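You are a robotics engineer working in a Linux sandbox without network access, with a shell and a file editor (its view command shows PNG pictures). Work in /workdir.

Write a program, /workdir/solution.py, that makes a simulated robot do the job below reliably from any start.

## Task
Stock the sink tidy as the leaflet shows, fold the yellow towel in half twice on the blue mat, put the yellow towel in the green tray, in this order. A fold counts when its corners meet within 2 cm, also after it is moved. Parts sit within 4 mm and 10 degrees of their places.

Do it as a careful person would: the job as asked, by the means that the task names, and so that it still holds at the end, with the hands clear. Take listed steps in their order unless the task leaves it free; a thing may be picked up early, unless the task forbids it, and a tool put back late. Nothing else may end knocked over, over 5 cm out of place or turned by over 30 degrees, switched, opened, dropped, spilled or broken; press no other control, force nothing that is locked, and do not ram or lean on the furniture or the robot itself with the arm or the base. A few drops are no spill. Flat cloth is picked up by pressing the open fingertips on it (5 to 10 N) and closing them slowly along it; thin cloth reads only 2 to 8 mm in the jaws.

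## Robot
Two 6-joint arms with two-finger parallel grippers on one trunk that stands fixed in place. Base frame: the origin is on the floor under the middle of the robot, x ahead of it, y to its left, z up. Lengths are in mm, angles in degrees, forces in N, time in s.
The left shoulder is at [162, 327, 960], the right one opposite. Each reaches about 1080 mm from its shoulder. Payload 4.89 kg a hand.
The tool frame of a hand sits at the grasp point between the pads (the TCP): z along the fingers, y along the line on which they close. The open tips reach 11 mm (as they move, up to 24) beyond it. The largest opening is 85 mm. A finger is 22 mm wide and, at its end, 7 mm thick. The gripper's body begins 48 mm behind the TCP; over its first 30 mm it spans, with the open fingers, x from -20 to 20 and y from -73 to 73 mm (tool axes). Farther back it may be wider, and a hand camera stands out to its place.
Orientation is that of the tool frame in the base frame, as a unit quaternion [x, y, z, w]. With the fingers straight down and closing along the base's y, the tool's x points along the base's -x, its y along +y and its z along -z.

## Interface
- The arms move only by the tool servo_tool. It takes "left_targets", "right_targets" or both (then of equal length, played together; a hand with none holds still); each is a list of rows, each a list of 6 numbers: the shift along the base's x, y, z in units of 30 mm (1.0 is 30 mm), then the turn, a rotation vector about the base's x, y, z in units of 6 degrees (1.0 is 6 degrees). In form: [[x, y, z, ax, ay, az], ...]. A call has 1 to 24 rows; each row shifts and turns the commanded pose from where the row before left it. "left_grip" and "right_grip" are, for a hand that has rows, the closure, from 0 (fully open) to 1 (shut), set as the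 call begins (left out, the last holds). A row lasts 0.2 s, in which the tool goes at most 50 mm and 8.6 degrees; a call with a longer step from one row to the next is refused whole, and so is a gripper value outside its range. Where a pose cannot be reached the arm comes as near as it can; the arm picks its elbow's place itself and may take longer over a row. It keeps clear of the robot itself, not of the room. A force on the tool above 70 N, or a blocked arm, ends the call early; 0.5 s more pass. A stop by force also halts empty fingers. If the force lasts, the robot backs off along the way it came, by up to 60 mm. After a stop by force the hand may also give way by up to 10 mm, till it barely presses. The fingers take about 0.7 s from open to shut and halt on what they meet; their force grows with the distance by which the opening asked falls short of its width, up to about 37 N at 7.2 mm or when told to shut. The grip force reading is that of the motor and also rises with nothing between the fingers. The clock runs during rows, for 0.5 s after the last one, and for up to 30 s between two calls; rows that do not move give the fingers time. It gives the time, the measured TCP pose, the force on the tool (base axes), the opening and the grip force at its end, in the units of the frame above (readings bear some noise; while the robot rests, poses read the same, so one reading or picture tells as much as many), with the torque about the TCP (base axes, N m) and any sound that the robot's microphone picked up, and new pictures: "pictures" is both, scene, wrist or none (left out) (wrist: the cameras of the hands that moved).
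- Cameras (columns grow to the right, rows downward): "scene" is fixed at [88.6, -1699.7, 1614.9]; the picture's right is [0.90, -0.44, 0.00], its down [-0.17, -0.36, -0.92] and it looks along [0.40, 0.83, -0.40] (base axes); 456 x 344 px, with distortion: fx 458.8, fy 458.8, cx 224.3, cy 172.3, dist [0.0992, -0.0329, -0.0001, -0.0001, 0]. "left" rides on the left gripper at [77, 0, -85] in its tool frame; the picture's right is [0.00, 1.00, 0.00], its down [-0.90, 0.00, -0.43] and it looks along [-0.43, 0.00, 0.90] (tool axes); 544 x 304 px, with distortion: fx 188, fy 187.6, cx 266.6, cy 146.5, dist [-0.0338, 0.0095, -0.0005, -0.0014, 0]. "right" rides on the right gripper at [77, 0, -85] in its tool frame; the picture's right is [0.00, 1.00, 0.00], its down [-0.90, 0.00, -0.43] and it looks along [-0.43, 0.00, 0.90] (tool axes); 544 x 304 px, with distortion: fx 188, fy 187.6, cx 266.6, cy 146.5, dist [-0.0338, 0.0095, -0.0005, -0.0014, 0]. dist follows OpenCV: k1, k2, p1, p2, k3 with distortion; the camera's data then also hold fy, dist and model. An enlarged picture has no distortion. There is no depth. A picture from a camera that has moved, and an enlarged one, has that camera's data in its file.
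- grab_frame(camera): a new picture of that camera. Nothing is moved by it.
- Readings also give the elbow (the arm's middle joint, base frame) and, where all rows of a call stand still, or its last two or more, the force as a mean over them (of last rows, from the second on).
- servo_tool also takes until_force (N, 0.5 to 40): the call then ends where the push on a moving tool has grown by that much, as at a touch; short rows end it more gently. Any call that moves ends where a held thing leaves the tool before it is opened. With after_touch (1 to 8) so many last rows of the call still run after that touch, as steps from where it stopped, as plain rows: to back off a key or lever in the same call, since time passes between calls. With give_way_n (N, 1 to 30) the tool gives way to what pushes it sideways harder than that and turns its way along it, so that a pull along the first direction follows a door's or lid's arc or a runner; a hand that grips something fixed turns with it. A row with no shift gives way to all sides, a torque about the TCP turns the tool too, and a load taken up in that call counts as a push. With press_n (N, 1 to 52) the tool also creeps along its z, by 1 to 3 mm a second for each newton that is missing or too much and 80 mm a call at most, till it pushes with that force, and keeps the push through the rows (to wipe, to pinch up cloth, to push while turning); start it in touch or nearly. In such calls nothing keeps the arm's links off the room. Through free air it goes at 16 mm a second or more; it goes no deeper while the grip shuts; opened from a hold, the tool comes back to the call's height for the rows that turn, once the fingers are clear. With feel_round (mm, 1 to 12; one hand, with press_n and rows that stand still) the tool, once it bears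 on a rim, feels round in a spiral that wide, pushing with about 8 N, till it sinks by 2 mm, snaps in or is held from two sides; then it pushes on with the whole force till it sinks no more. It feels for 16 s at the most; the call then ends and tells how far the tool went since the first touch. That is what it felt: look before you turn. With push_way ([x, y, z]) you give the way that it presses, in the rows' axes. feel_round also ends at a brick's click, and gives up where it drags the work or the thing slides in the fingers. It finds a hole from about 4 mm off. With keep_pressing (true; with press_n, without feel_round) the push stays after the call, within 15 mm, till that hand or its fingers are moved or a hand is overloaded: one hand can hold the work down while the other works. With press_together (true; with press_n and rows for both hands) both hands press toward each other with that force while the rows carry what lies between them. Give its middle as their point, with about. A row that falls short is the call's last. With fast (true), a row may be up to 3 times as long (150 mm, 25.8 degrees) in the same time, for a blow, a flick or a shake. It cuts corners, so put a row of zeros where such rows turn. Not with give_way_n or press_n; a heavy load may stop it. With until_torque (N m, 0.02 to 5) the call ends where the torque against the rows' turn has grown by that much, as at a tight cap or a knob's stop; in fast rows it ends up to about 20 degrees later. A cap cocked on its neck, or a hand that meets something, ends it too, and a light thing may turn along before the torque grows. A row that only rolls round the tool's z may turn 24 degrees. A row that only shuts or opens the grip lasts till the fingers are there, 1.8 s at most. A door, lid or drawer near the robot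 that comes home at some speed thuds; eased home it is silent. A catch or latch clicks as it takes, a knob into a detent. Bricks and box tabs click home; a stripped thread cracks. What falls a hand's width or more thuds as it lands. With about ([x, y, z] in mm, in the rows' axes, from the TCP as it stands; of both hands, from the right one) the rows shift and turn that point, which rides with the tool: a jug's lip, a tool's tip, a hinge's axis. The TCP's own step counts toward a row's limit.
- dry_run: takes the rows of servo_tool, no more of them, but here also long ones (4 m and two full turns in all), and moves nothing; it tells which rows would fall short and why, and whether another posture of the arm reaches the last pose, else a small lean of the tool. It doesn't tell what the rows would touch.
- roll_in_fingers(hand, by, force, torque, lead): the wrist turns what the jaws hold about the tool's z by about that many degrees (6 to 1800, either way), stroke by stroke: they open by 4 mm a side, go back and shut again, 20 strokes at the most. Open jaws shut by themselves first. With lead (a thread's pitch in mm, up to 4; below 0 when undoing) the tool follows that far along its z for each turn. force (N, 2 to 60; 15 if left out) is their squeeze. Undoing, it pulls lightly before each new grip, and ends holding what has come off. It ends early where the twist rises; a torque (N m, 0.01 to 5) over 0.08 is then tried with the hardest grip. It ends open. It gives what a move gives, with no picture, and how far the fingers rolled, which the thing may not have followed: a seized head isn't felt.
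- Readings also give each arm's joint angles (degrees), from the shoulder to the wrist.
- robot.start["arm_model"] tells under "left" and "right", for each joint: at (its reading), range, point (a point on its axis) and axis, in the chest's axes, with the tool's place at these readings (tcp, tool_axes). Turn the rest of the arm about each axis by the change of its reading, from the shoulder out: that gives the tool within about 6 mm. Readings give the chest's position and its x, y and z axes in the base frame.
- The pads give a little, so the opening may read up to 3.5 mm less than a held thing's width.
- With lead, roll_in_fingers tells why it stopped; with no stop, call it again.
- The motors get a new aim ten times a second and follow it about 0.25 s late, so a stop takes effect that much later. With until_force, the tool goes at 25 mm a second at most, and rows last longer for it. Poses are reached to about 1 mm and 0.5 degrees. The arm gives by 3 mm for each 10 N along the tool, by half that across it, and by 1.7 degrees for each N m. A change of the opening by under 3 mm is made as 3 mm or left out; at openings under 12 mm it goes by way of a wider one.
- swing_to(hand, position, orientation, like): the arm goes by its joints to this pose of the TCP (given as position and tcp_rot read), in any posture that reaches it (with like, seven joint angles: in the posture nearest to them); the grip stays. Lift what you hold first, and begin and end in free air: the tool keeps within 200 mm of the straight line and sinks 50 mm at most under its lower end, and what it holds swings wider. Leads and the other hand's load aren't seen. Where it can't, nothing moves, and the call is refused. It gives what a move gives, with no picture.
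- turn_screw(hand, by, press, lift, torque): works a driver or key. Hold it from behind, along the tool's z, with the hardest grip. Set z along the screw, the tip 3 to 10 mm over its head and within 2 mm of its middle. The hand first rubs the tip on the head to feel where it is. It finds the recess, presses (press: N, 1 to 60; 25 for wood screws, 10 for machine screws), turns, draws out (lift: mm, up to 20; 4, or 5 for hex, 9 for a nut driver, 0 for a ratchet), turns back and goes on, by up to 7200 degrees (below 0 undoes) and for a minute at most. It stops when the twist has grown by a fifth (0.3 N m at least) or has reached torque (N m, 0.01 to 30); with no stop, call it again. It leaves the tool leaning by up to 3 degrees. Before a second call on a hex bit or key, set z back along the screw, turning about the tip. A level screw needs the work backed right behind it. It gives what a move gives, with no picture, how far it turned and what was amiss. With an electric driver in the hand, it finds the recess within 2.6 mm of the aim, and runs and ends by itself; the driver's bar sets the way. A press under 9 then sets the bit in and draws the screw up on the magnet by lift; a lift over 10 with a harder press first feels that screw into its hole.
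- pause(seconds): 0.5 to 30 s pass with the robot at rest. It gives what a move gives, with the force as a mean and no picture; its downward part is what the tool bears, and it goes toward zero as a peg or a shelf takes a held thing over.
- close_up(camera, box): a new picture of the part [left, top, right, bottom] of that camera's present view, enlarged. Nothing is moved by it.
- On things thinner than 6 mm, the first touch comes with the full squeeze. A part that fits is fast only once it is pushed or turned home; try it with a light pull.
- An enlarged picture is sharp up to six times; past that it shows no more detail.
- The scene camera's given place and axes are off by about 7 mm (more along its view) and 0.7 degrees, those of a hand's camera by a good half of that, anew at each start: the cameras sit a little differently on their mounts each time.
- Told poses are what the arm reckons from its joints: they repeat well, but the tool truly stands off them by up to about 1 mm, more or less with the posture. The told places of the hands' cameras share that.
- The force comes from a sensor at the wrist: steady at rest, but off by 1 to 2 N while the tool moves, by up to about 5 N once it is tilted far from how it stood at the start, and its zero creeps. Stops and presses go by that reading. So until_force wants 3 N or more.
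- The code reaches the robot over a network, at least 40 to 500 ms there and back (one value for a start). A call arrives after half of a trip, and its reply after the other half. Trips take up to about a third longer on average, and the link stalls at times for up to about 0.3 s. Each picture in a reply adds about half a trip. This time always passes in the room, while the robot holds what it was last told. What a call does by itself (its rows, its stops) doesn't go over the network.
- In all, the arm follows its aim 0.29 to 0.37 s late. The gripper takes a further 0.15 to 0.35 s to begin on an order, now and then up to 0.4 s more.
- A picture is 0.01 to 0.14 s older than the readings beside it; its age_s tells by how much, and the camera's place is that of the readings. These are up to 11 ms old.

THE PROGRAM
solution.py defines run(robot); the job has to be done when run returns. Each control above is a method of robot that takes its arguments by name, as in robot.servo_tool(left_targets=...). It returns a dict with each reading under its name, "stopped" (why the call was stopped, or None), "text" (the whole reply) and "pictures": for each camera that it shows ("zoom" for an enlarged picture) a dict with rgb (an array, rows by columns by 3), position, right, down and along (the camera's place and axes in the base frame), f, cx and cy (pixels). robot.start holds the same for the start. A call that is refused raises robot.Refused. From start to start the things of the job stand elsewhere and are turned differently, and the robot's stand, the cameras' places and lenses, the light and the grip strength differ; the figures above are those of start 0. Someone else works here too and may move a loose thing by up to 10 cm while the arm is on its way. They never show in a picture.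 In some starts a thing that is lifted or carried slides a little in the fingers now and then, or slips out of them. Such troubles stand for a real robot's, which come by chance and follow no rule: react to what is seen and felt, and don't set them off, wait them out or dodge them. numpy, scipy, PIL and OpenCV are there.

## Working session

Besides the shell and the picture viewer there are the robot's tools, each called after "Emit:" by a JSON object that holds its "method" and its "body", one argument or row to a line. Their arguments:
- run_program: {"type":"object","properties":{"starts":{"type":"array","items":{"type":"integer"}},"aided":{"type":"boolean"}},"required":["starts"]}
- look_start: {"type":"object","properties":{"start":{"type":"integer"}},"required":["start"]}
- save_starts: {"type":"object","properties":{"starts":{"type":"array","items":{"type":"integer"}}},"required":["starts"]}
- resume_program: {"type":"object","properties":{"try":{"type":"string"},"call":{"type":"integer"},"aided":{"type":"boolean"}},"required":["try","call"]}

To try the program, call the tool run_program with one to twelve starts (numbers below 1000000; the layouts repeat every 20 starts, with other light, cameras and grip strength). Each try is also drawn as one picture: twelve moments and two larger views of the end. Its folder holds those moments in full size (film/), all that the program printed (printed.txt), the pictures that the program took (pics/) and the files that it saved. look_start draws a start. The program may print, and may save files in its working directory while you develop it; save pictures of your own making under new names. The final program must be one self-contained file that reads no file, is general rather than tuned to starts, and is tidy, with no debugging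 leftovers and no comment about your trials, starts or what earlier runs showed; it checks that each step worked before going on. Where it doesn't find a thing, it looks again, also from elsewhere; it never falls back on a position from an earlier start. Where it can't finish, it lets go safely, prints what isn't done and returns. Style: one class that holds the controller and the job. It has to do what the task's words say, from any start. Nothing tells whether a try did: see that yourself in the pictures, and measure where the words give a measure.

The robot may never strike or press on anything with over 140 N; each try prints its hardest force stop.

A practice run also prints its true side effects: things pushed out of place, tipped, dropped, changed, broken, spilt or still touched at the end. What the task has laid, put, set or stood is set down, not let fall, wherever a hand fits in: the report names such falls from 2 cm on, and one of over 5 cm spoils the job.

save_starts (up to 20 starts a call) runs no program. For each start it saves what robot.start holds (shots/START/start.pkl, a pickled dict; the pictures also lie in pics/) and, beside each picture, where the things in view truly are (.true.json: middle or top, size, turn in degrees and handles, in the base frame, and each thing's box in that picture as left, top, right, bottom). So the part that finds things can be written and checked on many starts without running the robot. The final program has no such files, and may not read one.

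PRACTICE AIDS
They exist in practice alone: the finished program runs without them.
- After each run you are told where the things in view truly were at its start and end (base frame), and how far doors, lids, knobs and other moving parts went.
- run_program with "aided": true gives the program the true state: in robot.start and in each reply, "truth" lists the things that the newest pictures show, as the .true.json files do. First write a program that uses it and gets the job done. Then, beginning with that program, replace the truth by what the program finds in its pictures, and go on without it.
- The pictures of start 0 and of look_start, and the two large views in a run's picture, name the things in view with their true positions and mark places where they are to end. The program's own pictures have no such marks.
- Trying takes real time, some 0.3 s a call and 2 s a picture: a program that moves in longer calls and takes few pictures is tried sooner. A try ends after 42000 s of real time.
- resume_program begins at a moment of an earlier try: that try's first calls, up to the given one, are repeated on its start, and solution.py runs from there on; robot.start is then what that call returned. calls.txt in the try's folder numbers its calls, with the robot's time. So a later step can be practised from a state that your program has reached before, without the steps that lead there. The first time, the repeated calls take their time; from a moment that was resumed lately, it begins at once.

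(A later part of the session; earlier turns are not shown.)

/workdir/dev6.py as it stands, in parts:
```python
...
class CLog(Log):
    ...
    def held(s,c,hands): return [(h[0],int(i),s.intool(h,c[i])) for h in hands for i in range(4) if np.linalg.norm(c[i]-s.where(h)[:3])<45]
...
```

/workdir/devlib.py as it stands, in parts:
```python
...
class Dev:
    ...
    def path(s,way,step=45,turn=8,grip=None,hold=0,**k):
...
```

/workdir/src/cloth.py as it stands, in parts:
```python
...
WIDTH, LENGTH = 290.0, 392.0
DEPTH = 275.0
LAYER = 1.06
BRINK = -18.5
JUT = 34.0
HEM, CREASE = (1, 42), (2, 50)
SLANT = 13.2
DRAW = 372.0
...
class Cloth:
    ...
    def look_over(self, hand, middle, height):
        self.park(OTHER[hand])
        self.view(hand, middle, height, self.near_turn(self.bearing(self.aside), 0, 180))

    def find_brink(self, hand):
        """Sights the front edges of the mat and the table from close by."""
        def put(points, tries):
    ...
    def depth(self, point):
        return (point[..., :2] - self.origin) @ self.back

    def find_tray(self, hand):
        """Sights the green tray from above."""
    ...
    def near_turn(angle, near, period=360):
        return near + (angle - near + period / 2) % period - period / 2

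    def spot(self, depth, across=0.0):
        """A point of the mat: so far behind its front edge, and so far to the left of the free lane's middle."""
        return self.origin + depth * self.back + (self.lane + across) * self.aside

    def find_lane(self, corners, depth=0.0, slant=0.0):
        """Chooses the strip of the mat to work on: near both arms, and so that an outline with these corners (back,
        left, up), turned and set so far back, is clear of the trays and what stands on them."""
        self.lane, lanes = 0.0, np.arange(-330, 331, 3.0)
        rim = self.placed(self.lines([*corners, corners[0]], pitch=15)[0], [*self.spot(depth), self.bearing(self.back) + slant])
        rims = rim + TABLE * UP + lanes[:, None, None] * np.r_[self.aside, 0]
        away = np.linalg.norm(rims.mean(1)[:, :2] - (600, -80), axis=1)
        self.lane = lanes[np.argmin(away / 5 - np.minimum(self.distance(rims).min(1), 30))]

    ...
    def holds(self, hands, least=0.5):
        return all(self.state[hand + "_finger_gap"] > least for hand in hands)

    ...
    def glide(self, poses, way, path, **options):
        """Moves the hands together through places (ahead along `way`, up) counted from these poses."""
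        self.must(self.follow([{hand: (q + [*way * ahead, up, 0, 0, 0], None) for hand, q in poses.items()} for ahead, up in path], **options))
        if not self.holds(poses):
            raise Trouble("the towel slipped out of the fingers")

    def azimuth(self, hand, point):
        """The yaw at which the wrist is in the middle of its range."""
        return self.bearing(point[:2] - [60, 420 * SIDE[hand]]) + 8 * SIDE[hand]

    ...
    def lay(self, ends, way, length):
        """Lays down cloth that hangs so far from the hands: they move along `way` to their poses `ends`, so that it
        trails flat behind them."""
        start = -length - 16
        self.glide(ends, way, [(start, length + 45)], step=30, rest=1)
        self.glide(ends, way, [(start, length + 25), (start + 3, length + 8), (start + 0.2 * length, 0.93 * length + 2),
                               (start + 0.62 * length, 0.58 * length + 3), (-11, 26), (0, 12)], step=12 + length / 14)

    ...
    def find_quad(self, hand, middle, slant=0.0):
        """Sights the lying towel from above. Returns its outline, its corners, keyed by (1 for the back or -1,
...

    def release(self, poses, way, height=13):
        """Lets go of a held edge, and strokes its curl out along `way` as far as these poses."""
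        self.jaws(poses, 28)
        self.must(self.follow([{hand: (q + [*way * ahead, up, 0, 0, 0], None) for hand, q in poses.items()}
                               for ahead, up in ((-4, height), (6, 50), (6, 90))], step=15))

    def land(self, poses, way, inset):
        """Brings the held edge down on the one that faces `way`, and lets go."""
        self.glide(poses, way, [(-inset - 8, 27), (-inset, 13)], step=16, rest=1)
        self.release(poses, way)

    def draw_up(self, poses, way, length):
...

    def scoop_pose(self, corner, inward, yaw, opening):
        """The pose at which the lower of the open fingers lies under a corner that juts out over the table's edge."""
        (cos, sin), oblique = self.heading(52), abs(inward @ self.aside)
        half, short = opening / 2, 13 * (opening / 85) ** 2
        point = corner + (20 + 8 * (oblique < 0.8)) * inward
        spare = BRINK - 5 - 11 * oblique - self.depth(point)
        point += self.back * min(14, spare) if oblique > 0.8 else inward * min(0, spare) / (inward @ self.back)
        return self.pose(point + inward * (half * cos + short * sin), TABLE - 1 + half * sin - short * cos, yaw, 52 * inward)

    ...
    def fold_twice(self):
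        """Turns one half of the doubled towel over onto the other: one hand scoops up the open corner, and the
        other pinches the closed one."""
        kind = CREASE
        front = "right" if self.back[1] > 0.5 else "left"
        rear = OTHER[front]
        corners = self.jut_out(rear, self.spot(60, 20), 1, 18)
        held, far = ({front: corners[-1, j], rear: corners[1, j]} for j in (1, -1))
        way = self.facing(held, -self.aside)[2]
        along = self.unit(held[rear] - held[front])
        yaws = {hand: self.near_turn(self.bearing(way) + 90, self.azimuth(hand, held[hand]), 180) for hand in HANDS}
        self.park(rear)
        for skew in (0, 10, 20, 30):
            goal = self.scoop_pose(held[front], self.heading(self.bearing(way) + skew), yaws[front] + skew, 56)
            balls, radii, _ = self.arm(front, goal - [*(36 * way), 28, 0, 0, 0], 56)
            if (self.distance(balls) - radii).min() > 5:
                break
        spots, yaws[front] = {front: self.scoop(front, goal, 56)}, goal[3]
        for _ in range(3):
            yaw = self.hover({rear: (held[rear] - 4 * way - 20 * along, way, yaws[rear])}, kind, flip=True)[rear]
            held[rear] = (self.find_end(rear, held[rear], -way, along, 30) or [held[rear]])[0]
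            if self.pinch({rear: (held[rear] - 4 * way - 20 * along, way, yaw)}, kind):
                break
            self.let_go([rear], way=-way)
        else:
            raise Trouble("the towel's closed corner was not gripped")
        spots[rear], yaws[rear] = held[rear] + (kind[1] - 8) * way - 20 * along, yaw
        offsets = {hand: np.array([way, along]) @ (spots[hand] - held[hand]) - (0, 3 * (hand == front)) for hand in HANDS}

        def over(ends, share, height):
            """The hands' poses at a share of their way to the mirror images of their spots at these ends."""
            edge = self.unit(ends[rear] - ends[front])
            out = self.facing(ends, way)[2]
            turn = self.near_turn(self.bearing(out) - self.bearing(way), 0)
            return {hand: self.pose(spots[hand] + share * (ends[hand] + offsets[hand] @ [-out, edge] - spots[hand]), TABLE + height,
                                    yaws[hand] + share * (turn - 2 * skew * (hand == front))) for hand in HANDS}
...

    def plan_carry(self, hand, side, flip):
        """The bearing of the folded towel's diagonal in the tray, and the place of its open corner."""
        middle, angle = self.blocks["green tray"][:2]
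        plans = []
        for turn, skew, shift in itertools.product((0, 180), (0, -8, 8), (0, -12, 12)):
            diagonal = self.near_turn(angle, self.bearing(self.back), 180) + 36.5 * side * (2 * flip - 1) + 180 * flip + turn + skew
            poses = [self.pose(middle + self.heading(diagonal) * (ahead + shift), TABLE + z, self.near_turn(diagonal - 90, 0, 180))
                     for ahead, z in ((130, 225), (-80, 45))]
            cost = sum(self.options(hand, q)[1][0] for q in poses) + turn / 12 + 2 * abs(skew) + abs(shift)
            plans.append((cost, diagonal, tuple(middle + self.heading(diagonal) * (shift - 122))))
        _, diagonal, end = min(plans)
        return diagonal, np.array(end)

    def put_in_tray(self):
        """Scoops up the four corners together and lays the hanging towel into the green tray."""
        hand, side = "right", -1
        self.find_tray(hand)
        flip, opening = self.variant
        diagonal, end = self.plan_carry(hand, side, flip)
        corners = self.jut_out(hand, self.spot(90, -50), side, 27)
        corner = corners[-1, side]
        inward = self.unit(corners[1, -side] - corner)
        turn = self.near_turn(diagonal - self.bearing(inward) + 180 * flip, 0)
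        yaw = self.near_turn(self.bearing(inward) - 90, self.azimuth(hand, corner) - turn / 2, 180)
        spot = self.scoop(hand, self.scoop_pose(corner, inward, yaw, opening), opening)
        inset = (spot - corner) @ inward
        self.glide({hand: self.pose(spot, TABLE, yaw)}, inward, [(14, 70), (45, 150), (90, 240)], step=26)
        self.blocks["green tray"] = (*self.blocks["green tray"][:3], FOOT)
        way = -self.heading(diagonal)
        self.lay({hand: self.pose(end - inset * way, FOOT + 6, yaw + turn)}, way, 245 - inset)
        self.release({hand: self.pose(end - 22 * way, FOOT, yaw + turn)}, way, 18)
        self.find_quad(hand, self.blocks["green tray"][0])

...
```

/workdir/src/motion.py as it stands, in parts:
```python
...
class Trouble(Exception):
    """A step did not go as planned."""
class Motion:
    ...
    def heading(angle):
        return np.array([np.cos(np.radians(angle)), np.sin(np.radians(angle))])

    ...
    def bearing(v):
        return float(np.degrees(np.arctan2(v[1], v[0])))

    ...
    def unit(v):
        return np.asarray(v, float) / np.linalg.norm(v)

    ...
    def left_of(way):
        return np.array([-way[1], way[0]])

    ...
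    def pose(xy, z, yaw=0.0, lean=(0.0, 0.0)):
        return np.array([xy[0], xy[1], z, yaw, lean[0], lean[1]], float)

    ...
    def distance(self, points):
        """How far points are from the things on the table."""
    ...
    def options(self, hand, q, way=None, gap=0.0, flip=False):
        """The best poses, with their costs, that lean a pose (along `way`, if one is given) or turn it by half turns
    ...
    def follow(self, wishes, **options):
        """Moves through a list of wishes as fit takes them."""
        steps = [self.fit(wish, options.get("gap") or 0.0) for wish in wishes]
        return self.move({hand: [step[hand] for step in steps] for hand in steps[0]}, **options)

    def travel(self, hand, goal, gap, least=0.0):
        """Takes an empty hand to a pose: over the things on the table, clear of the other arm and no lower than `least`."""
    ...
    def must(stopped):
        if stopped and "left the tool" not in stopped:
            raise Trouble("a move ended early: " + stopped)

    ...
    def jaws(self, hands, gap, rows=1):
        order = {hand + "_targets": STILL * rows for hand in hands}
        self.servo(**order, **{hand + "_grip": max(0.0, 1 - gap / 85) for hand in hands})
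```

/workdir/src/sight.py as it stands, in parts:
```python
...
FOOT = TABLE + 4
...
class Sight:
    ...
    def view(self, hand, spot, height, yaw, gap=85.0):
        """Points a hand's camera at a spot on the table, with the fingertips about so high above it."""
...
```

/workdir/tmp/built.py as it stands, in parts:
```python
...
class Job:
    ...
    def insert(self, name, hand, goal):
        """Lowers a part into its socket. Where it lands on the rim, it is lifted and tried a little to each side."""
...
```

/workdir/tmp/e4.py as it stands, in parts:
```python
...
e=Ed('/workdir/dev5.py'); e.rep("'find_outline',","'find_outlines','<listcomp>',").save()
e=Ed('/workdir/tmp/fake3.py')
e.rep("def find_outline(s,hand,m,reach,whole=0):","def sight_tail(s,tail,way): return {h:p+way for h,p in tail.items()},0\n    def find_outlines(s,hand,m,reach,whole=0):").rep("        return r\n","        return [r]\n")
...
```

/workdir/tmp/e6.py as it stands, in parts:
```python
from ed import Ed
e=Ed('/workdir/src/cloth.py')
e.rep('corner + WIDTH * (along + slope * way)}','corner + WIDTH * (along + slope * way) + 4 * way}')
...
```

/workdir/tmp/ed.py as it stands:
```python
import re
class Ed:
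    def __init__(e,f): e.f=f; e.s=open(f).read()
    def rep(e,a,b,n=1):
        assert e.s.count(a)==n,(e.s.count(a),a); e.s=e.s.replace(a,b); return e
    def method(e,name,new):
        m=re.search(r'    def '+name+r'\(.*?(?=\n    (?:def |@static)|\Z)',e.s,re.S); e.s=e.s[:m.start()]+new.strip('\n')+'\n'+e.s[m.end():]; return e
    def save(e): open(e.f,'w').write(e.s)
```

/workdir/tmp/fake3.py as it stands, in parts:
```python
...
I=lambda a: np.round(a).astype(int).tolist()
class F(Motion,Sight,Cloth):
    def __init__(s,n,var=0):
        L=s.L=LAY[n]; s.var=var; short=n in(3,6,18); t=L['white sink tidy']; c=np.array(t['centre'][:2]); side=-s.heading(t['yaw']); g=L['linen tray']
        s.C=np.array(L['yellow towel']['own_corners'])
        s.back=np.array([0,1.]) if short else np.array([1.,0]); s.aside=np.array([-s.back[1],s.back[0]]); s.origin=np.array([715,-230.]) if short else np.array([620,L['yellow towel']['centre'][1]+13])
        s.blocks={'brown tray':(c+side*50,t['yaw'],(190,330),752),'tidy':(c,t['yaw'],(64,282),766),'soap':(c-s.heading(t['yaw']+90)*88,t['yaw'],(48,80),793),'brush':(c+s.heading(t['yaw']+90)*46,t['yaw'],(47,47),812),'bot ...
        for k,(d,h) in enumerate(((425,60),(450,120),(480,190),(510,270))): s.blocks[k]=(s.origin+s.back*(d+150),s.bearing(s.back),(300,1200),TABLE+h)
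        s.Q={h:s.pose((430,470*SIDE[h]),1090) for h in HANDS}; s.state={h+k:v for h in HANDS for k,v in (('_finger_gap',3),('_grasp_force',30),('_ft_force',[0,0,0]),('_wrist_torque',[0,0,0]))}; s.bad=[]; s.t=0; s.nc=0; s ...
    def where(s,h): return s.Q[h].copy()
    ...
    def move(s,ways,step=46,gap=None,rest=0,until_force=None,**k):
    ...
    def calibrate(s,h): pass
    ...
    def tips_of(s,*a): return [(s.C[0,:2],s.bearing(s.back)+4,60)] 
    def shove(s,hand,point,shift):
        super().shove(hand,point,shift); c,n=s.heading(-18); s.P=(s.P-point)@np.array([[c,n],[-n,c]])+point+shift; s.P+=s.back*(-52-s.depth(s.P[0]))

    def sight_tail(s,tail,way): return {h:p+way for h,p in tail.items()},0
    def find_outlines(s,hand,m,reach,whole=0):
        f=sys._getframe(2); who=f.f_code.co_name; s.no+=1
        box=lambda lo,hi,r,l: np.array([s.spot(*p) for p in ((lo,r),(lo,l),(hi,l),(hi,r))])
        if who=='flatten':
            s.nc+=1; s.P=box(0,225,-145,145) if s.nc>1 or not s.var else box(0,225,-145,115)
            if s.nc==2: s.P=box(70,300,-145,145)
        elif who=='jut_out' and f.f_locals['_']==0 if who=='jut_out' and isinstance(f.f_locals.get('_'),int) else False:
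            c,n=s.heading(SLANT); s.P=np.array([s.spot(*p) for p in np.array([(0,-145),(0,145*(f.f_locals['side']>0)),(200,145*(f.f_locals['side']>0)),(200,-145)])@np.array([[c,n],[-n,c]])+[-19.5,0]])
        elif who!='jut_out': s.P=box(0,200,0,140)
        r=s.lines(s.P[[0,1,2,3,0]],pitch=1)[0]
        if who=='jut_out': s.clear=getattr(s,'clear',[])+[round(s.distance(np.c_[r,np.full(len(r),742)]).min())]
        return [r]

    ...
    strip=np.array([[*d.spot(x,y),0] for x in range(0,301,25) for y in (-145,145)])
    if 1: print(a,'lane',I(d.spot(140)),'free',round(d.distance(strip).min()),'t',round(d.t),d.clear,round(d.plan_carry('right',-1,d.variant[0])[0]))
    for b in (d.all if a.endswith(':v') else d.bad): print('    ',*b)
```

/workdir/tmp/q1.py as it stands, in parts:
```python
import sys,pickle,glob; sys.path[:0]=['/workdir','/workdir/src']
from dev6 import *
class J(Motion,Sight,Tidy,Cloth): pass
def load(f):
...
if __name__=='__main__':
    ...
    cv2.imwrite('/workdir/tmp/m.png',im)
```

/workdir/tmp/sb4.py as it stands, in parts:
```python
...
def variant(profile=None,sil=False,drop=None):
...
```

```bash
cd /workdir; awk '/^TAIL/{f=1} /^VARIANT/{f=0} f' runs/063_start335/log.txt | grep -vE "^   press" | sed 's/, /,/g' | cut -c1-170; python3 - <<'E'
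import sys; sys.path.insert(0,'/workdir/tmp')
from q1 import *
for f in sorted(glob.glob('/workdir/runs/063_start335/0[23]*.pkl')):
    j,p,T=load(f[14:]); print(f[27:-4],'linen tray' in T,end='; ')
E
sed -n 28,60p runs/063_start338/log.txt | cut -c1-170
```

```text
TAIL {'r': [6,-139],'l': [-51,146]} 2.1 ahead [-2,6] [[-48,147,-20],[10,-139,2]]
  mv follow 249.9 {'l': [650,91,795,102,0,0],'r': [695,-170,795,-78,2,-11]} [('l',[94,165]),('r',[68,186])] ap 37 err [0.5,0.5] gap [2.4,2.7] 
  mv follow 252.2 {'l': [610,83,753,102,0,0],'r': [655,-179,753,-78,2,-11]} [('l',[68,162]),('r',[66,229])] ap 37 err [0.6,0.6] gap [2.4,2.7] 
  jaws 28 [(28.4,0.0),(27.5,0.0)]
  mv follow 256.4 {'l': [571,75,830,102,0,0],'r': [616,-187,830,-78,2,-11]} [('l',[68,156]),('r',[66,245])] ap 37 err [1.0,0.2] gap [28.4,27.5] 
  mv travel 260.1 {'l': [430,470,1090,0,0,0]} [('l',[140,156])] ap 37 err [1.6] gap [28.4,27.5] 
  mv travel 262.4 {'r': [680,-12,1000,-90,0,0]} [('r',[133,117])] ap 360 err [0.1] gap [28.4,85.2] 
 pic 037_find_quadr call 147
SHEET find_quad [[-45,148,-24],[3,-141,1],[-2,-141,10],[-42,138,-17]] 0.51 d12,d03 10 13 spread 294 t 262.4 call 147
QUAD jut_out [[147,189,1],[199,-107,5],[-54,151,15],[-5,-143,2]]
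  mv travel 266.3 {'r': [430,-470,1090,0,0,0]} [('r',[275,117])] ap 332 err [0.4] gap [28.4,85.2] 
  mv travel 269.8 {'l': [572,91,808,11,10,-51]} [('l',[59,350])] ap 332 err [0.2] gap [56.4,85.2] 
  mv scoop 272.7 {'l': [587,56,729,11,10,-51]} [('l',[-13,406])] ap 447 err [0.5] gap [56.4,85.2] 
  mv scoop 274.3 {'l': [587,56,758,11,10,-51]} [('l',[-14,406])] ap 446 err [0.5] gap [56.4,85.2] 
  jaws 0 [(2.4,43.0)]
SHOT scoop [[-42,135,37],[3,-141,1],[-2,-141,10],[-41,136,39]] [('l',0,[5,0,-33]),('l',3,[4,-1,-35])] 2.4 [-32,110,17] t 276.8 call 153
  mv travel 282.3 {'r': [751,111,821,11,0,-2]} [('r',[56,41])] ap 89 err [0.5] gap [2.4,50.3] 
 pic 039_fold_twicer call 155
END fold_twice r ([147,188],1) []
  mv travel 284.8 {'r': [750,110,791,11,0,-2]} [('r',[41,42])] ap 71 err [0.7] gap [2.4,50.3] 
  mv pinch 286.5 {'r': [750,110,759,11,0,-2]} [('r',[38,45])] ap 57 err [0.7] gap [2.4,50.3] 
  mv pinch 287.8 {'r': [750,110,741,11,0,-2]} [('r',[27,49])] ap 50 err [0.7] gap [2.4,50.3] 
  mv pinch 298.1 {'r': [755,90,745,11,1,-7]} [('r',[47,50])] ap 56 err [3.9] gap [2.4,6.5] 
PINCH (2,50) {'r': ([135,143,1],[11,2,-7],6.5)} t 298.1 call 164
  mv follow 302.3 {'l': [612,-111,797,10,0,0],'r': [785,-81,797,10,-11,-5]} [('l',[15,155]),('r',[40,21])] ap 22 err [0.7,2.1] gap [2.4,6.5] 
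  mv follow 304.4 {'l': [618,-154,753,10,0,0],'r': [792,-123,753,10,-11,-5]} [('l',[68,125]),('r',[1,60])] ap 27 err [1.0,0.3] gap [2.4,6.5] 
  jaws 28 [(28.4,0.1),(28.4,0.1)]
  mv follow 308.6 {'l': [627,-201,830,10,0,0],'r': [801,-170,830,10,-11,-4]} [('l',[68,74]),('r',[-8,73])] ap 29 err [0.9,0.7] gap [28.4,28.4] 
020_seatedl True; 021_takel True; 022_putl True; 023_seatedl True; 024_calibratel True; 025_find_brinkl True; 026_spread_outl True; 027_spread_outl True; 028_straddlel True; 029_take_firstr True; 032_find_quadr True; 033_take_edgel True; 034_take_edger True; 035_sight_tailr True; 036_sight_taill True; 037_find_quadr True; 039_fold_twicer True;   mv grip 26.4 {'r': [333, 116, 806, 93, 0, 0]} [('r', [45, 298])] ap 173 err [0.8] gap [85.2, 62.5] 
  jaws 37 [(42.5, 15.3)]
TOOK bottle (0, 0) 42.5 15.3
   ! 30.5 stopped in row 5 (right hand): the held thing left the tool; the comma []
  mv carry 31.8 {'r': [428, 103, 852, 93, 0, 0]} [('r', [46, 268])] ap 176 err [0.4] gap [85.2, 37.2] 
  jaws 62 [(62.5, 0.1)]
  mv travel 35.1 {'r': [384, -37, 1020, 93, 0, 0]} [('r', [66, 268])] ap 244 err [0.7] gap [85.2, 85.2] 
 pic 010_calibrater call 23
   mount right [-1.8, 0.1, 7.1, 0.2] 0.48 0.48
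 pic 011_overviewr call 24
   tidy [0.3, -1.3, -0.5] score 0.37
   part bottle None merit 0.69
   part brush [1.8, -2.0, -0.5] merit 1.58
   part stopper [0.7, -1.0, -0.5] merit 1.81
   part block [1.7, -0.6, -0.5] merit 1.54
   part soap [1.2, -0.1, 1.6] merit 1.85
  mv travel 41.8 {'r': [387, -105, 1090, 93, 0, 0]} [('r', [228, 299])] ap 324 err [0.2] gap [85.2, 85.2] 
 pic 012_calibrater call 26
   mount right [-1.8, 0.1, 7.1, 0.2] 0.48 0.47
 pic 013_overviewr call 27
   tidy [0.2, -2.2, -0.4] score 0.37
   part bottle None merit 0.7
   part brush [2.0, -2.6, -0.4] merit 1.53
   part stopper [0.1, -2.0, -0.4] merit 1.66
   part block [2.4, -1.2, -0.7] merit 1.28
   part soap [0.7, -1.2, -2.9] merit 1.99
  mv travel 49.4 {'r': [383, -5, 1090, 93, 0, 0]} [('r', [290, 248])] ap 305 err [0.7] gap [85.2, 85.2] 
 pic 014_calibrater call 29
   mount right [-2.0, -0.4, 7.5, -0.2] 0.49 0.49
 pic 015_overviewr call 30
   tidy [1.0, -3.0, -0.1] score 0.35
   part bottle [-23.2, 41.2, 86.9] merit 0.84
   part brush [2.1, -3.5, -0.1] merit 1.64
```

```bash
cd /workdir; for s in 326 338 320 335; do awk '/^VARIANT/{f=1} f' runs/063_start$s/log.txt | grep -B2 -A1 "mv scoop" | sed 's/, /,/g' | cut -c1-170; done; sed -n 1,60p dev5.py | cut -c1-260
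```

```text
  mv travel 381.4 {'r': [844,-278,812,51,-40,33]} [('r',[60,-57])] ap 421 err [1.3] gap [28.0,72.4] 
   ! 382.4  ['right hand out of reach,approached as far as the arm can: row 1 (row 1: joint 3 at its end (1 is at the shoulder); short by 9.0 mm and 2.0 degrees)']
  mv scoop 382.4 {'r': [816,-247,721,51,-40,33]} [('r',[-22,-53])] ap 462 err [95.6] gap [28.0,72.4] fell short
SHOT scoop [[-42,-139,-10],[-36,-136,-18],[-39,-139,-19],[-42,-146,-4]] [] 72.4 [-48,-130,67] t 382.4 call 242
QUAD jut_out [[145,14,5],[143,-136,5],[-41,17,5],[-31,-133,10]]
  mv travel 307.6 {'r': [837,-287,812,34,-29,43]} [('r',[60,0])] ap 422 err [0.5] gap [27.5,72.5] 
  mv scoop 310.7 {'r': [817,-249,721,34,-29,43]} [('r',[-22,1])] ap 463 err [0.2] gap [27.5,72.5] 
  mv scoop 312.6 {'r': [817,-249,762,34,-29,43]} [('r',[-22,25])] ap 463 err [0.5] gap [27.5,72.5] 
  jaws 0 [(0.0,26.2)]
QUAD jut_out [[159,33,2],[161,-118,5],[-47,27,9],[-40,-125,5]]
  mv travel 373.9 {'r': [569,-294,808,-53,42,31]} [('r',[59,203])] ap 409 err [0.9] gap [27.6,56.0] 
  mv scoop 377.2 {'r': [606,-272,729,-53,42,31]} [('r',[-13,417])] ap 468 err [0.5] gap [27.6,56.0] 
  mv scoop 379.1 {'r': [606,-272,758,-53,42,31]} [('r',[-13,417])] ap 468 err [0.1] gap [27.6,56.0] 
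  jaws 0 [(4.0,37.6)]
QUAD jut_out [[152,31,2],[158,-120,5],[-47,25,10],[-43,-127,4]]
  mv travel 334.7 {'r': [568,-173,808,-52,41,32]} [('r',[59,149])] ap 377 err [0.6] gap [28.4,56.4] 
  mv scoop 337.8 {'r': [604,-151,729,-52,41,32]} [('r',[-13,365])] ap 453 err [0.4] gap [28.4,56.4] 
  mv scoop 339.5 {'r': [604,-151,758,-52,41,32]} [('r',[-13,365])] ap 451 err [0.8] gap [28.4,56.4] 
  jaws 0 [(4.1,42.7)]
"""logging harness: uses truth only for printing"""
import sys; sys.path[:0]=['/workdir','/workdir/src']
from tidy import *
import pickle,traceback
I=lambda a: np.round(a).astype(int).tolist()
R1=lambda a: np.round(a,1).tolist()
NM=dict(zip(PARTS,('small dish soap bottle','wooden palm brush','black sink stopper','blue scouring block','pink soap bar')))
class Spy:
    def __init__(s,robot,job): s.r=robot; s.job=job; s.start=robot.start; s.Refused=robot.Refused
    def __getattr__(s,k):
        def f(**a):
            r=getattr(s.r,k)(**a); s.job.calls+=1
            for t in r.get('truth') or []: s.job.T[t['name']]=t
            if r.get('truth') is not None and r.get('pictures'): s.job.truth=r['truth']
            if k=='servo_tool' and (r['stopped'] or 'feel_round' in a or 'sound' in r['text'] or 'reach' in r['text']):
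                s.job.say('   !',r['t'],(r['stopped'] or '')[:70],[l[:200] for l in r['text'].split('\n') if not l.startswith(('left_','right_','t:','chest','left joints','right joints','stopped'))][:4])
            return r
        return f
class Log:
    def setup(s,robot):
        s.calls=0; s.T={}; s.k=0; s.truth=None; s.log=open('log.txt','w'); s.robot=Spy(robot,s); s.state=dict(robot.start); s.blocks={}; s.parts={}; s.homes={}; s.mounts={h:(np.zeros(4),-1) for h in HANDS}; s.gains={}
    def say(s,*a): print(*a,file=s.log,flush=True)
    def look(s,hand,points=None,raw=False):
        p=super().look(hand,points,raw); s.k+=1; who=sys._getframe(1).f_code.co_name
        f=sys._getframe(1)
        while who in('close_look','look_down','find_outlines','<listcomp>','find_tip','sight_ends','find_end','lies_at','<dictcomp>'): f=f.f_back; who=f.f_code.co_name
        name=f'{s.k:03d}_{who}{hand[0]}'; p['name']=name
        pickle.dump({'pic':p,'state':{k:v for k,v in s.state.items() if k not in('pictures','arm_model')},'truth':s.truth,'me':{k:v for k,v in vars(s).items() if k in('back','aside','origin','blocks','tidy','parts','lane','gains','mounts')}},open(name+'.pkl','
        s.say(' pic',name,'call',s.calls); return p
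    def move(s,ways,step=46,gap=None,**k):
        P=s.spread(ways,step); n=len(next(iter(P.values()))); g=gap if gap is not None else 30
        w=[(h[0],I([x.min() for x in s.room(h,P[h],g)])) for h in P]; ap=s.apart(*[P[h] if h in P else np.repeat(s.where(h)[None],n,0) for h in HANDS],g).min()
        r=super().move(ways,step,gap,**k); e=R1([np.linalg.norm((s.where(h)-ways[h][-1])[:3]) for h in ways])
        s.say('  mv',sys._getframe(1).f_code.co_name,s.state['t'],{h[0]:I(ways[h][-1]) for h in ways},w,'ap',round(ap),'err',e,'gap',[s.state[h+'_finger_gap'] for h in HANDS],(r or '')[:40])
        return r
    def err(s,name,place,add=0):
        t=s.T.get(name)
        if t is None or place is None: return place if place is None else I(place)
        d=place[:2]-t['centre'][:2]; a=s.heading(s.T['white sink tidy']['yaw']+90) if 'white sink tidy' in s.T else np.array([1,0])
        return R1([d@a,d@[-a[1],a[0]],(place[2]-t['yaw']-90+90)%180-90])
    def find_part(s,picture,name,near,reach,foot=FOOT):
        r=super().find_part(picture,name,near,reach,foot); s.say('   part',name,s.err(NM[name],r),'merit',round(float(s.merit),2)); return r
    def find_tidy(s,*a):
        r=super().find_tidy(*a); s.say('   tidy',s.err('white sink tidy',r),'score',round(float(s.ct),2)); return r
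    def see_socket(s,name,picture):
        try: super().see_socket(name,picture)
        finally:
            t=s.T.get('white sink tidy'); a=s.heading(t['yaw']+90); d=s.socket(name)[:2]-t['centre'][:2]
            s.say('   socket',name,R1([d@a-PARTS[name][5],d@[-a[1],a[0]],(s.tidy[2]-t['yaw'])%180-90]),round(float(s.ct),2))
    def survey(s):
        super().survey(); s.say('survey back',np.round(s.back,3),'origin',I(s.origin),{k:(I(v[0]),round(v[1]),I(v[2])) for k,v in s.blocks.items() if isinstance(k,str)},'')
    def take(s,name,hand):
        r=super().take(name,hand); s.say('TOOK',name,r,s.state[hand+'_finger_gap'],s.state[hand+'_grasp_force']); return r
    def jaws(s,hands,gap,rows=1):
        super().jaws(hands,gap,rows); s.say('  jaws',gap,[(s.state[h+'_finger_gap'],s.state[h+'_grasp_force']) for h in hands])
    def bias(s):
        s.nb=getattr(s,'nb',0)+1; b=3*s.heading(s.nb*100); s.say('BIAS',R1(b)); return np.r_[b,0,0,0,0]
    def seated(s,name,hand):
        r=super().seated(name,hand); t=s.T.get(NM[name]); w=s.T.get('white sink tidy')
        if t and w:
```

```bash
cd /workdir; cp src/cloth.py tmp/cloth_N2.py; python3 - <<'E'
import sys; sys.path.insert(0,'tmp')
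from ed import Ed
e=Ed('src/cloth.py')
e.rep("JUT = 34.0","JUT = 26.0").rep("SLANT = 13.2","SLANT = 10.0")
e.rep('''        self.view(hand, middle, height, self.near_turn(self.bearing(self.aside), 0, 180))
''','''        self.view(hand, middle, height, self.near_turn(self.bearing(self.aside), 0, 180))
        if self.mounts[hand][1] < 0.52:
            self.calibrate(hand)
''')
e.rep('''        rims = rim + TABLE * UP + lanes[:, None, None] * np.r_[self.aside, 0]
''','''        rim[:, 2] = np.where(rim[:, 2] > 0, TABLE + rim[:, 2], 0)
        rims = rim + lanes[:, None, None] * np.r_[self.aside, 0]
''')
e.method('release','''
    def release(self, poses, way, height=13):
        """Lets go of a held edge, and strokes its curl out along `way` as far as these poses, over any rim."""
        def clear(hand, q):
            balls, radii, _ = self.arm(hand, q + np.outer(np.arange(0, 40, 2), [0, 0, 1, 0, 0, 0]), 28)
            return q + [0, 0, 2 * np.argmax((self.distance(balls[:, :2]) - radii[:2]).min(1) > -2), 0, 0, 0], None

        self.jaws(poses, 28)
        self.must(self.follow([{hand: clear(hand, q + [*way * ahead, up, 0, 0, 0]) for hand, q in poses.items()}
                               for ahead, up in ((-20, height), (-4, height), (6, 50), (6, 90))], step=15, gap=28))
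''')
e.rep("(self.distance(balls[:, :2]) - radii[:2]).min(1)","(self.distance(balls[:, [0, 4]]) - radii[0]).min(1)")
e.method('shove','''
    def shove(self, hand, start, end):
        """Slides the folded towel: the shut fingers glide on the mat from one point to another, against its closed edge."""
        way = self.unit(end - start)
        first = self.fit({hand: (self.pose(start, TABLE + 2, self.bearing(way) + 90), self.left_of(way))}, 0, True)[hand]
        first[2] += 11 * np.sin(np.radians(np.hypot(*first[4:])))
        last = np.r_[end, first[2:]]
        self.travel(hand, first + [0, 0, 40, 0, 0, 0], 0, TABLE + 70)
        self.must(self.move({hand: [first + [0, 0, 12, 0, 0, 0], first]}, step=16))
        self.must(self.move({hand: [first, first, last]}, step=8, rest=1, press_n=4, push_way=[0, 0, -1]))
        self.must(self.move({hand: [last + [*(-10 * way), up, 0, 0, 0] for up in (5, 70)]}, step=24))
''')
e.method('jut_out','''
    def jut_out(self, hand, middle, side):
        """Slides the folded towel by its back edge till its front corner on that side juts out over the table's edge,
        yet hardly droops. Returns its corners; after a push, that one is reckoned from where the fingers stopped."""
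        slant, end, reach = SLANT, None, BRINK - 19 + HALF
        for _ in range(5):
            rim, corners, _ = self.find_quad(hand, middle, slant)
            middle, edge = sum(corners.values()) / 4, corners[1, -side] - corners[1, side]
            slant = self.near_turn(self.bearing(edge) - self.bearing(self.aside), 0, 180)
            if end is not None:
                ahead = self.heading(self.bearing(-self.back) + slant)
                corners[-1, side] += ahead * ((end - corners[-1, side]) @ ahead + HALF)
            lack = self.depth(corners[-1, side]) - BRINK + 19
            if lack < 5:
                return corners
            reach -= lack * (end is not None)
            room = self.distance(np.c_[np.linspace(corners[-1, side], corners[1, side], 9), np.zeros(9)]).min()
            turn = np.clip((8 - side * slant) / 20, 0, 1)
            point = corners[1, side] + edge / 2 + turn * (27 * self.unit(edge) - edge / 2)
            way = side * self.aside * np.clip((room - 10) / lack, -0.3, 0.4 * turn) - self.back
            start = rim[np.argmin(np.linalg.norm(rim - point, axis=1))] - 17 * way
            end = start + way * max(self.depth(start) - reach, 15)
            self.shove(hand, start, end)
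            middle -= lack / 2 * self.back
        raise Trouble("the towel could not be slid to the table's edge")
''')
e.rep("DEPTH = 275.0","HALF = 199.0\nDEPTH = 275.0")
e.method('scoop_pose','''
    def scoop_poses(self, corner, spot, bearing, yaw, opening):
        """The way of the open fingers, pointing along a bearing, under a corner that juts out over the table's edge:
        the lower one rises close by that edge, and stops where the jaws will shut on `spot`."""
        (cos, sin), inward = self.heading(52), self.heading(bearing)
        half, short, oblique = opening / 2, 13 * (opening / 85) ** 2, inward @ self.aside
        catch = corner + 17 * np.sign((spot - corner) @ self.aside) * self.aside
        catch += self.back * (BRINK - 4.5 - 11 * abs(oblique) - self.depth(catch)) + inward * (half * cos + short * sin)
        away, low = catch - 36 * inward - 8 * self.back, 15 - 0.79 * opening
        swept = catch + self.back * min(0, (spot - catch) @ self.back)
        return np.array([self.pose(point, TABLE + up + half * sin - short * cos, yaw, 52 * inward)
                         for point, up in ((away, 50), (away, low), (catch, low), (swept, 7), (spot, 7))])

    def scoop_cost(self, hand, poses, opening):
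        balls, radii, slack = self.arm(hand, poses, opening)
        return 4 * max(0, 6 - (self.distance(balls) - radii).min()) + 4 * max(0, 12 - slack.min())
''')
e.method('scoop','''
    def scoop(self, hand, poses, opening):
        """Takes all layers of a jutting corner by their faces."""
        self.travel(hand, poses[0], opening, TABLE + 70)
        self.must(self.move({hand: poses[1:3]}, step=15))
        self.must(self.move({hand: poses[3:]}, step=9, rest=1))
        self.jaws([hand], 0, rows=3)
        if not self.holds([hand], 1.0):
            raise Trouble("the towel's corner was not gripped")
''')
e.rep("self.spot(60, 20), 1, 18)","self.spot(60, 20), 1)")
e.rep('''        for skew in (0, 10, 20, 30):
            goal = self.scoop_pose(held[front], self.heading(self.bearing(way) + skew), yaws[front] + skew, 56)
            balls, radii, _ = self.arm(front, goal - [*(36 * way), 28, 0, 0, 0], 56)
            if (self.distance(balls) - radii).min() > 5:
                break
        spots, yaws[front] = {front: self.scoop(front, goal, 56)}, goal[3]
''','''        spot = held[front] + 42 * way + 14 * along
        plans = {skew: self.scoop_poses(held[front], spot, self.bearing(way) + skew, yaws[front] + skew, 56) for skew in (0, 10, 20, 30)}
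        skew = min(plans, key=lambda skew: skew / 2 + self.scoop_cost(front, plans[skew], 56))
        self.scoop(front, plans[skew], 56)
        spots, yaws[front] = {front: spot}, yaws[front] + skew
''')
e.rep("offsets = {hand: np.array([way, along]) @ (spots[hand] - held[hand]) - (0, 3 * (hand == front)) for hand in HANDS}","offsets = {front: np.array([28, 15]), rear: np.array([kind[1] - 11, -20])}")
e.method('plan_carry','''
    def plan_carry(self, hand, corner, diagonal):
        """The best scoop for the folded towel's open corner, the hand's last pose in the tray and the way it goes there.
        Where the fingers come in askew to the diagonal, the hand is then pitched so that this hangs plumb."""
        middle, angle = self.blocks["green tray"][:2]
        plans = []
        for skew, flip, off, shift in itertools.product((0, 10, 20, 30), (0, 180), (0, -8, 8), (0, -12, 12)):
            inward, final = diagonal - skew, self.near_turn(angle, self.bearing(self.back), 180) + 36.5 + flip + off
            turn, way = self.near_turn(final - inward, 0), -self.heading(final)
            yaw = self.near_turn(inward - 90, self.azimuth(hand, corner) - turn / 2, 180)
            poses = self.scoop_poses(corner, corner + 54 * self.heading(diagonal), inward, yaw, 72)
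            last = self.pose(middle + (shift + 72) * way, FOOT, yaw + turn, skew * self.left_of(way))
            cost = sum(self.options(hand, last + [*(ahead * way), up, 0, 0, 0])[1][0] for ahead, up in ((-205, 225), (0, 40)))
            plans.append((cost + self.scoop_cost(hand, poses, 72) + skew / 2 + flip / 12 + 2 * abs(off) + abs(shift), poses, last, way, skew))
        return min(plans, key=lambda plan: plan[0])[1:]
''')
e.method('put_in_tray','''
    def put_in_tray(self):
        """Scoops up the four corners together and lays the hanging towel into the green tray."""
        hand = "right"
        self.find_tray(hand)
        corners = self.jut_out(hand, self.spot(90, -50), -1)
        poses, last, way, skew = self.plan_carry(hand, corners[-1, -1], self.bearing(corners[1, 1] - corners[-1, -1]))
        self.scoop(hand, poses, 72)
        inward = self.unit(poses[-1, 4:])
        self.glide({hand: self.pose(poses[-1], TABLE, poses[-1, 3], -skew * self.left_of(inward))}, inward,
                   [(14, 75), (45, 150), (90, 240)], step=26)
        self.blocks["green tray"] = (*self.blocks["green tray"][:3], FOOT)
        self.lay({hand: last + [0, 0, 6, 0, 0, 0]}, way, 200)
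        self.release({hand: last + [*28 * way, 0, 0, 0, 0]}, way, 18)
        self.find_quad(hand, self.blocks["green tray"][0])
''')
e.save()
e=Ed('tmp/fake3.py')
e.rep('''    def shove(s,hand,point,shift):
        super().shove(hand,point,shift); c,n=s.heading(-18); s.P=(s.P-point)@np.array([[c,n],[-n,c]])+point+shift; s.P+=s.back*(-52-s.depth(s.P[0]))
''','''    def shove(s,hand,a,b):
        super().shove(hand,a,b); c,n=s.heading(-int(os.environ.get('R',4))); u=s.unit(b-a); s.P=(s.P-a-17*u)@np.array([[c,n],[-n,c]])+b+3*u
    def plan_carry(s,*a):
        r=super().plan_carry(*a); s.plan=(I(r[1]),round(s.bearing(r[2])),r[3]); return r
''').rep("round(d.plan_carry('right',-1,d.variant[0])[0])","d.plan").rep("+[-19.5,0]])","+[BRINK-JUT+145*n,0]])").rep("s.bad=[];","s.mounts={h:(0,1) for h in HANDS}; s.bad=[];").save()
E
python3 tmp/fake3.py 0 3 6 18 11 13 15 5 2 | cut -c1-220
```

```text
0 lane [760, -123] free 30 t 193 [2, 110, 113] ([796, -518, 744, -32, 0, 0], -122, 0)
     fold_twice/pinch {'r': [756, 30, 741, 10, 0, -2]} [[-4, 92]] 44 [('r', 'brown tray', 0), ('r', 'soap', 2)]
3 lane [727, -90] free 8 t 193 [63, 84, 89] ([1070, -17, 744, 54, 17, 24], -36, 30)
6 lane [700, -90] free 11 t 192 [21, 21, 25] ([1006, -106, 744, 34, 17, 11], -56, 20)
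18 lane [709, -90] free 40 t 193 [52, 61, 58] ([1054, -65, 744, 24, 28, 12], -67, 30)
11 lane [760, -123] free 14 t 193 [-1, 25, 25] ([725, -442, 744, -68, 0, 0], -158, 0)
     fold_twice/pinch {'r': [756, 30, 741, 10, 0, -2]} [[-5, 92]] 44 [('r', 'brown tray', 0), ('r', 'tidy', 0), ('r', 'soap', 2)]
13 lane [760, -123] free 10 t 193 [17, 24, 23] ([732, -440, 744, -74, 0, 0], -164, 0)
15 lane [760, -121] free -84 t 198 [-26, -26, -8] ([952, -288, 744, 102, 0, 0], 13, 0)
     fold_once/take_edge/pinch {'l': [829, 39, 759, 90, -1, 0], 'r': [829, -215, 759, -90, -1, 0]} [[73, 58], [-2, 120]] 46 [('r', 'green tray', 0)]
     fold_once/take_edge/pinch {'l': [829, 39, 741, 90, -1, 0], 'r': [829, -215, 741, -90, -1, 0]} [[55, 61], [-20, 124]] 46 [('r', 'green tray', 0)]
     fold_once/take_edge/pinch {'l': [811, 39, 745, 90, -4, 0], 'r': [811, -215, 745, -90, -4, 0]} [[54, 64], [-20, 127]] 46 [('r', 'green tray', 0)]
     take_edge/glide/follow {'l': [806, 39, 790, 90, -4, 0], 'r': [806, -215, 790, -90, -4, 0]} [[58, 64], [-17, 127]] 46 [('r', 'green tray', 0)]
     land/glide/follow {'l': [636, -234, 753, 10, 3, -3], 'r': [796, -194, 753, 10, -11, -4]} [[66, 73], [-9, 64]] 27 [('r', 'green tray', 0)]
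     land/release/follow {'l': [644, -281, 830, 10, 3, -3], 'r': [805, -241, 830, 10, -12, -3]} [[66, 21], [-9, 89]] 21 [('r', 'green tray', 0)]
     jut_out/shove/shove {'r': [834, -203, 742, -107, 0, 0]} [[-19, 119]] 442 [('r', 'green tray', 0)]
     jut_out/shove/shove {'r': [782, -187, 742, -107, 0, 0]} [[-19, 122]] 436 [('r', 'green tray', 0)]
     jut_out/shove/shove {'r': [791, -190, 812, -107, 0, 0]} [[-19, 152]] 434 [('r', 'green tray', 0)]
5 lane [760, 54] free 29 t 196 [-24, -24, -24] ([749, -552, 744, -78, 0, 0], -168, 0)
     spread_out/lay_forward/let_go {'l': [677, 12, 854, -45, 7, -4], 'r': [677, -246, 854, 90, 0, 0]} [[-6, 209], [79, 266]] 188 [('l', 'soap', 0)]
     take_edge/pinch/travel {'l': [829, 10, 791, 90, -1, 0]} [[-6, 40]] 46 [('l', 'brush', 4)]
     fold_once/take_edge/pinch {'l': [829, 10, 759, 90, -1, 0], 'r': [829, -244, 759, -90, -1, 0]} [[-7, 44], [73, 127]] 46 [('l', 'tidy', 4), ('l', 'brush', 5)]
     fold_once/take_edge/pinch {'l': [829, 10, 741, 90, -1, 0], 'r': [829, -244, 741, -90, -1, 0]} [[-18, 48], [55, 131]] 46 [('l', 'brown tray', 4), ('l', 'tidy', 4), ('l', 'soap', 1), ('l', 'brush', 6)]
     fold_once/take_edge/pinch {'l': [811, 10, 745, 90, -4, 0], 'r': [811, -244, 745, -90, -4, 0]} [[-18, 51], [54, 134]] 46 [('l', 'brown tray', 4), ('l', 'tidy', 4), ('l', 'soap', 1), ('l', 'brush', 6)]
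     take_edge/glide/follow {'l': [806, 10, 790, 90, -4, 0], 'r': [806, -244, 790, -90, -4, 0]} [[-15, 51], [58, 134]] 46 [('l', 'brown tray', 4), ('l', 'tidy', 4), ('l', 'soap', 1), ('l', 'brush', 6)]
     land/glide/follow {'l': [636, -59, 753, 10, 0, 0], 'r': [796, -19, 753, 10, -11, 21]} [[37, 178], [-8, 24]] 23 [('r', 'tidy', 0), ('r', 'soap', 0)]
     land/release/follow {'l': [644, -106, 830, 10, 3, -3], 'r': [805, -66, 830, 10, -11, -5]} [[36, 136], [-5, 18]] 20 [('r', 'tidy', 0), ('r', 'soap', 0)]
     jut_out/shove/shove {'r': [834, -17, 745, -70, -5, 15]} [[-8, 57]] 421 [('r', 'brown tray', 0), ('r', 'tidy', 0), ('r', 'brush', 0)]
     jut_out/shove/shove {'r': [782, -36, 745, -70, -5, 15]} [[-8, 60]] 422 [('r', 'brown tray', 0), ('r', 'tidy', 0), ('r', 'brush', 0)]
     jut_out/shove/shove {'r': [791, -33, 815, -70, -5, 15]} [[1, 99]] 420 [('r', 'brown tray', 0)]
2 lane [760, -122] free 35 t 192 [43, 45, 46] ([736, -456, 744, -59, 0, 0], -150, 0)
```

```bash
cd /workdir; python3 - <<'E'
import sys; sys.path.insert(0,'tmp')
from ed import Ed
e=Ed('src/cloth.py')
e.rep('''        rim[:, 2] = np.where(rim[:, 2] > 0, TABLE + rim[:, 2], 0)
''','''        rim[..., 2] = np.where(rim[..., 2] > 0, TABLE + rim[..., 2], 0)
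''').save()
e=Ed('tmp/fake3.py').rep("    def plan_carry(s,*a):","""    def find_lane(s,*a):
        super().find_lane(*a); s.lanes=getattr(s,'lanes',[])+[I(s.spot(140))]
    def plan_carry(s,*a):""").rep("'lane',I(d.spot(140))","'lane',d.lanes").save()
E
python3 tmp/fake3.py `seq 0 19` | cut -c1-220
```

```text
0 lane [[760, -138], [760, -171]] free -3 t 193 [50, 66, 68] ([796, -518, 744, -31, 0, 0], -122, 0)
1 lane [[760, -125], [760, -161]] free 19 t 193 [50, 75, 72] ([761, -514, 744, -38, 0, 0], -128, 0)
2 lane [[760, -113], [760, -143]] free 14 t 193 [24, 24, 26] ([736, -456, 744, -60, 0, 0], -150, 0)
3 lane [[676, -90], [712, -90]] free 21 t 193 [48, 97, 102] ([1070, -17, 744, 54, 17, 24], -36, 30)
4 lane [[760, -182], [760, -218]] free 56 t 194 [49, 73, 71] ([796, -565, 744, -53, 0, 0], -144, 0)
5 lane [[760, -216], [760, -243]] free 2 t 194 [20, 20, 19] ([749, -552, 744, -78, 0, 0], -168, 0)
6 lane [[682, -90], [700, -90]] free 11 t 192 [21, 21, 25] ([1006, -106, 744, 34, 17, 11], -56, 20)
7 lane [[760, -128], [760, -164]] free 14 t 193 [52, 83, 85] ([883, -495, 744, -32, 17, -11], -123, 20)
8 lane [[760, -134], [760, -173]] free 82 t 194 [50, 138, 141] ([764, -615, 744, -30, 0, 0], -121, 0)
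9 lane [[760, -85], [760, -118]] free 90 t 193 [66, 132, 134] ([758, -530, 744, -51, 0, 0], -142, 0)
10 lane [[760, -175], [760, -208]] free 76 t 194 [50, 116, 120] ([707, -619, 744, -58, 0, 0], -148, 0)
11 lane [[760, -126], [760, -147]] free -9 t 193 [2, 2, 18] ([725, -442, 744, -68, 0, 0], -158, 0)
12 lane [[760, -88], [760, -118]] free 4 t 199 [32, 32, 30] ([970, -374, 744, 110, 0, 0], 20, 0)
13 lane [[760, -111], [760, -135]] free -1 t 193 [13, 13, 20] ([732, -440, 744, -74, 0, 0], -164, 0)
14 lane [[760, -86], [760, -119]] free 32 t 193 [67, 67, 65] ([805, -453, 744, -49, 0, 0], -138, 0)
15 lane [[760, -10], [760, -40]] free -20 t 197 [2, 2, 23] ([952, -288, 744, 102, 0, 0], 13, 0)
     land/release/follow {'l': [644, -200, 830, 10, 0, 0], 'r': [805, -160, 830, 10, -15, -5]} [[66, 64], [-1, 46]] 28 [('r', 'green tray', 4)]
16 lane [[760, -240], [760, -264]] free 12 t 194 [35, 35, 36] ([759, -576, 744, -51, 0, 0], -140, 0)
17 lane [[760, -88], [760, -118]] free 14 t 192 [50, 50, 47] ([818, -433, 744, -48, 13, -15], -138, 20)
18 lane [[673, -90], [706, -90]] free 43 t 193 [49, 64, 61] ([1054, -65, 744, 24, 28, 12], -67, 30)
19 lane [[760, -86], [760, -119]] free 28 t 193 [70, 70, 68] ([794, -456, 744, -47, 7, -7], -136, 10)
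```

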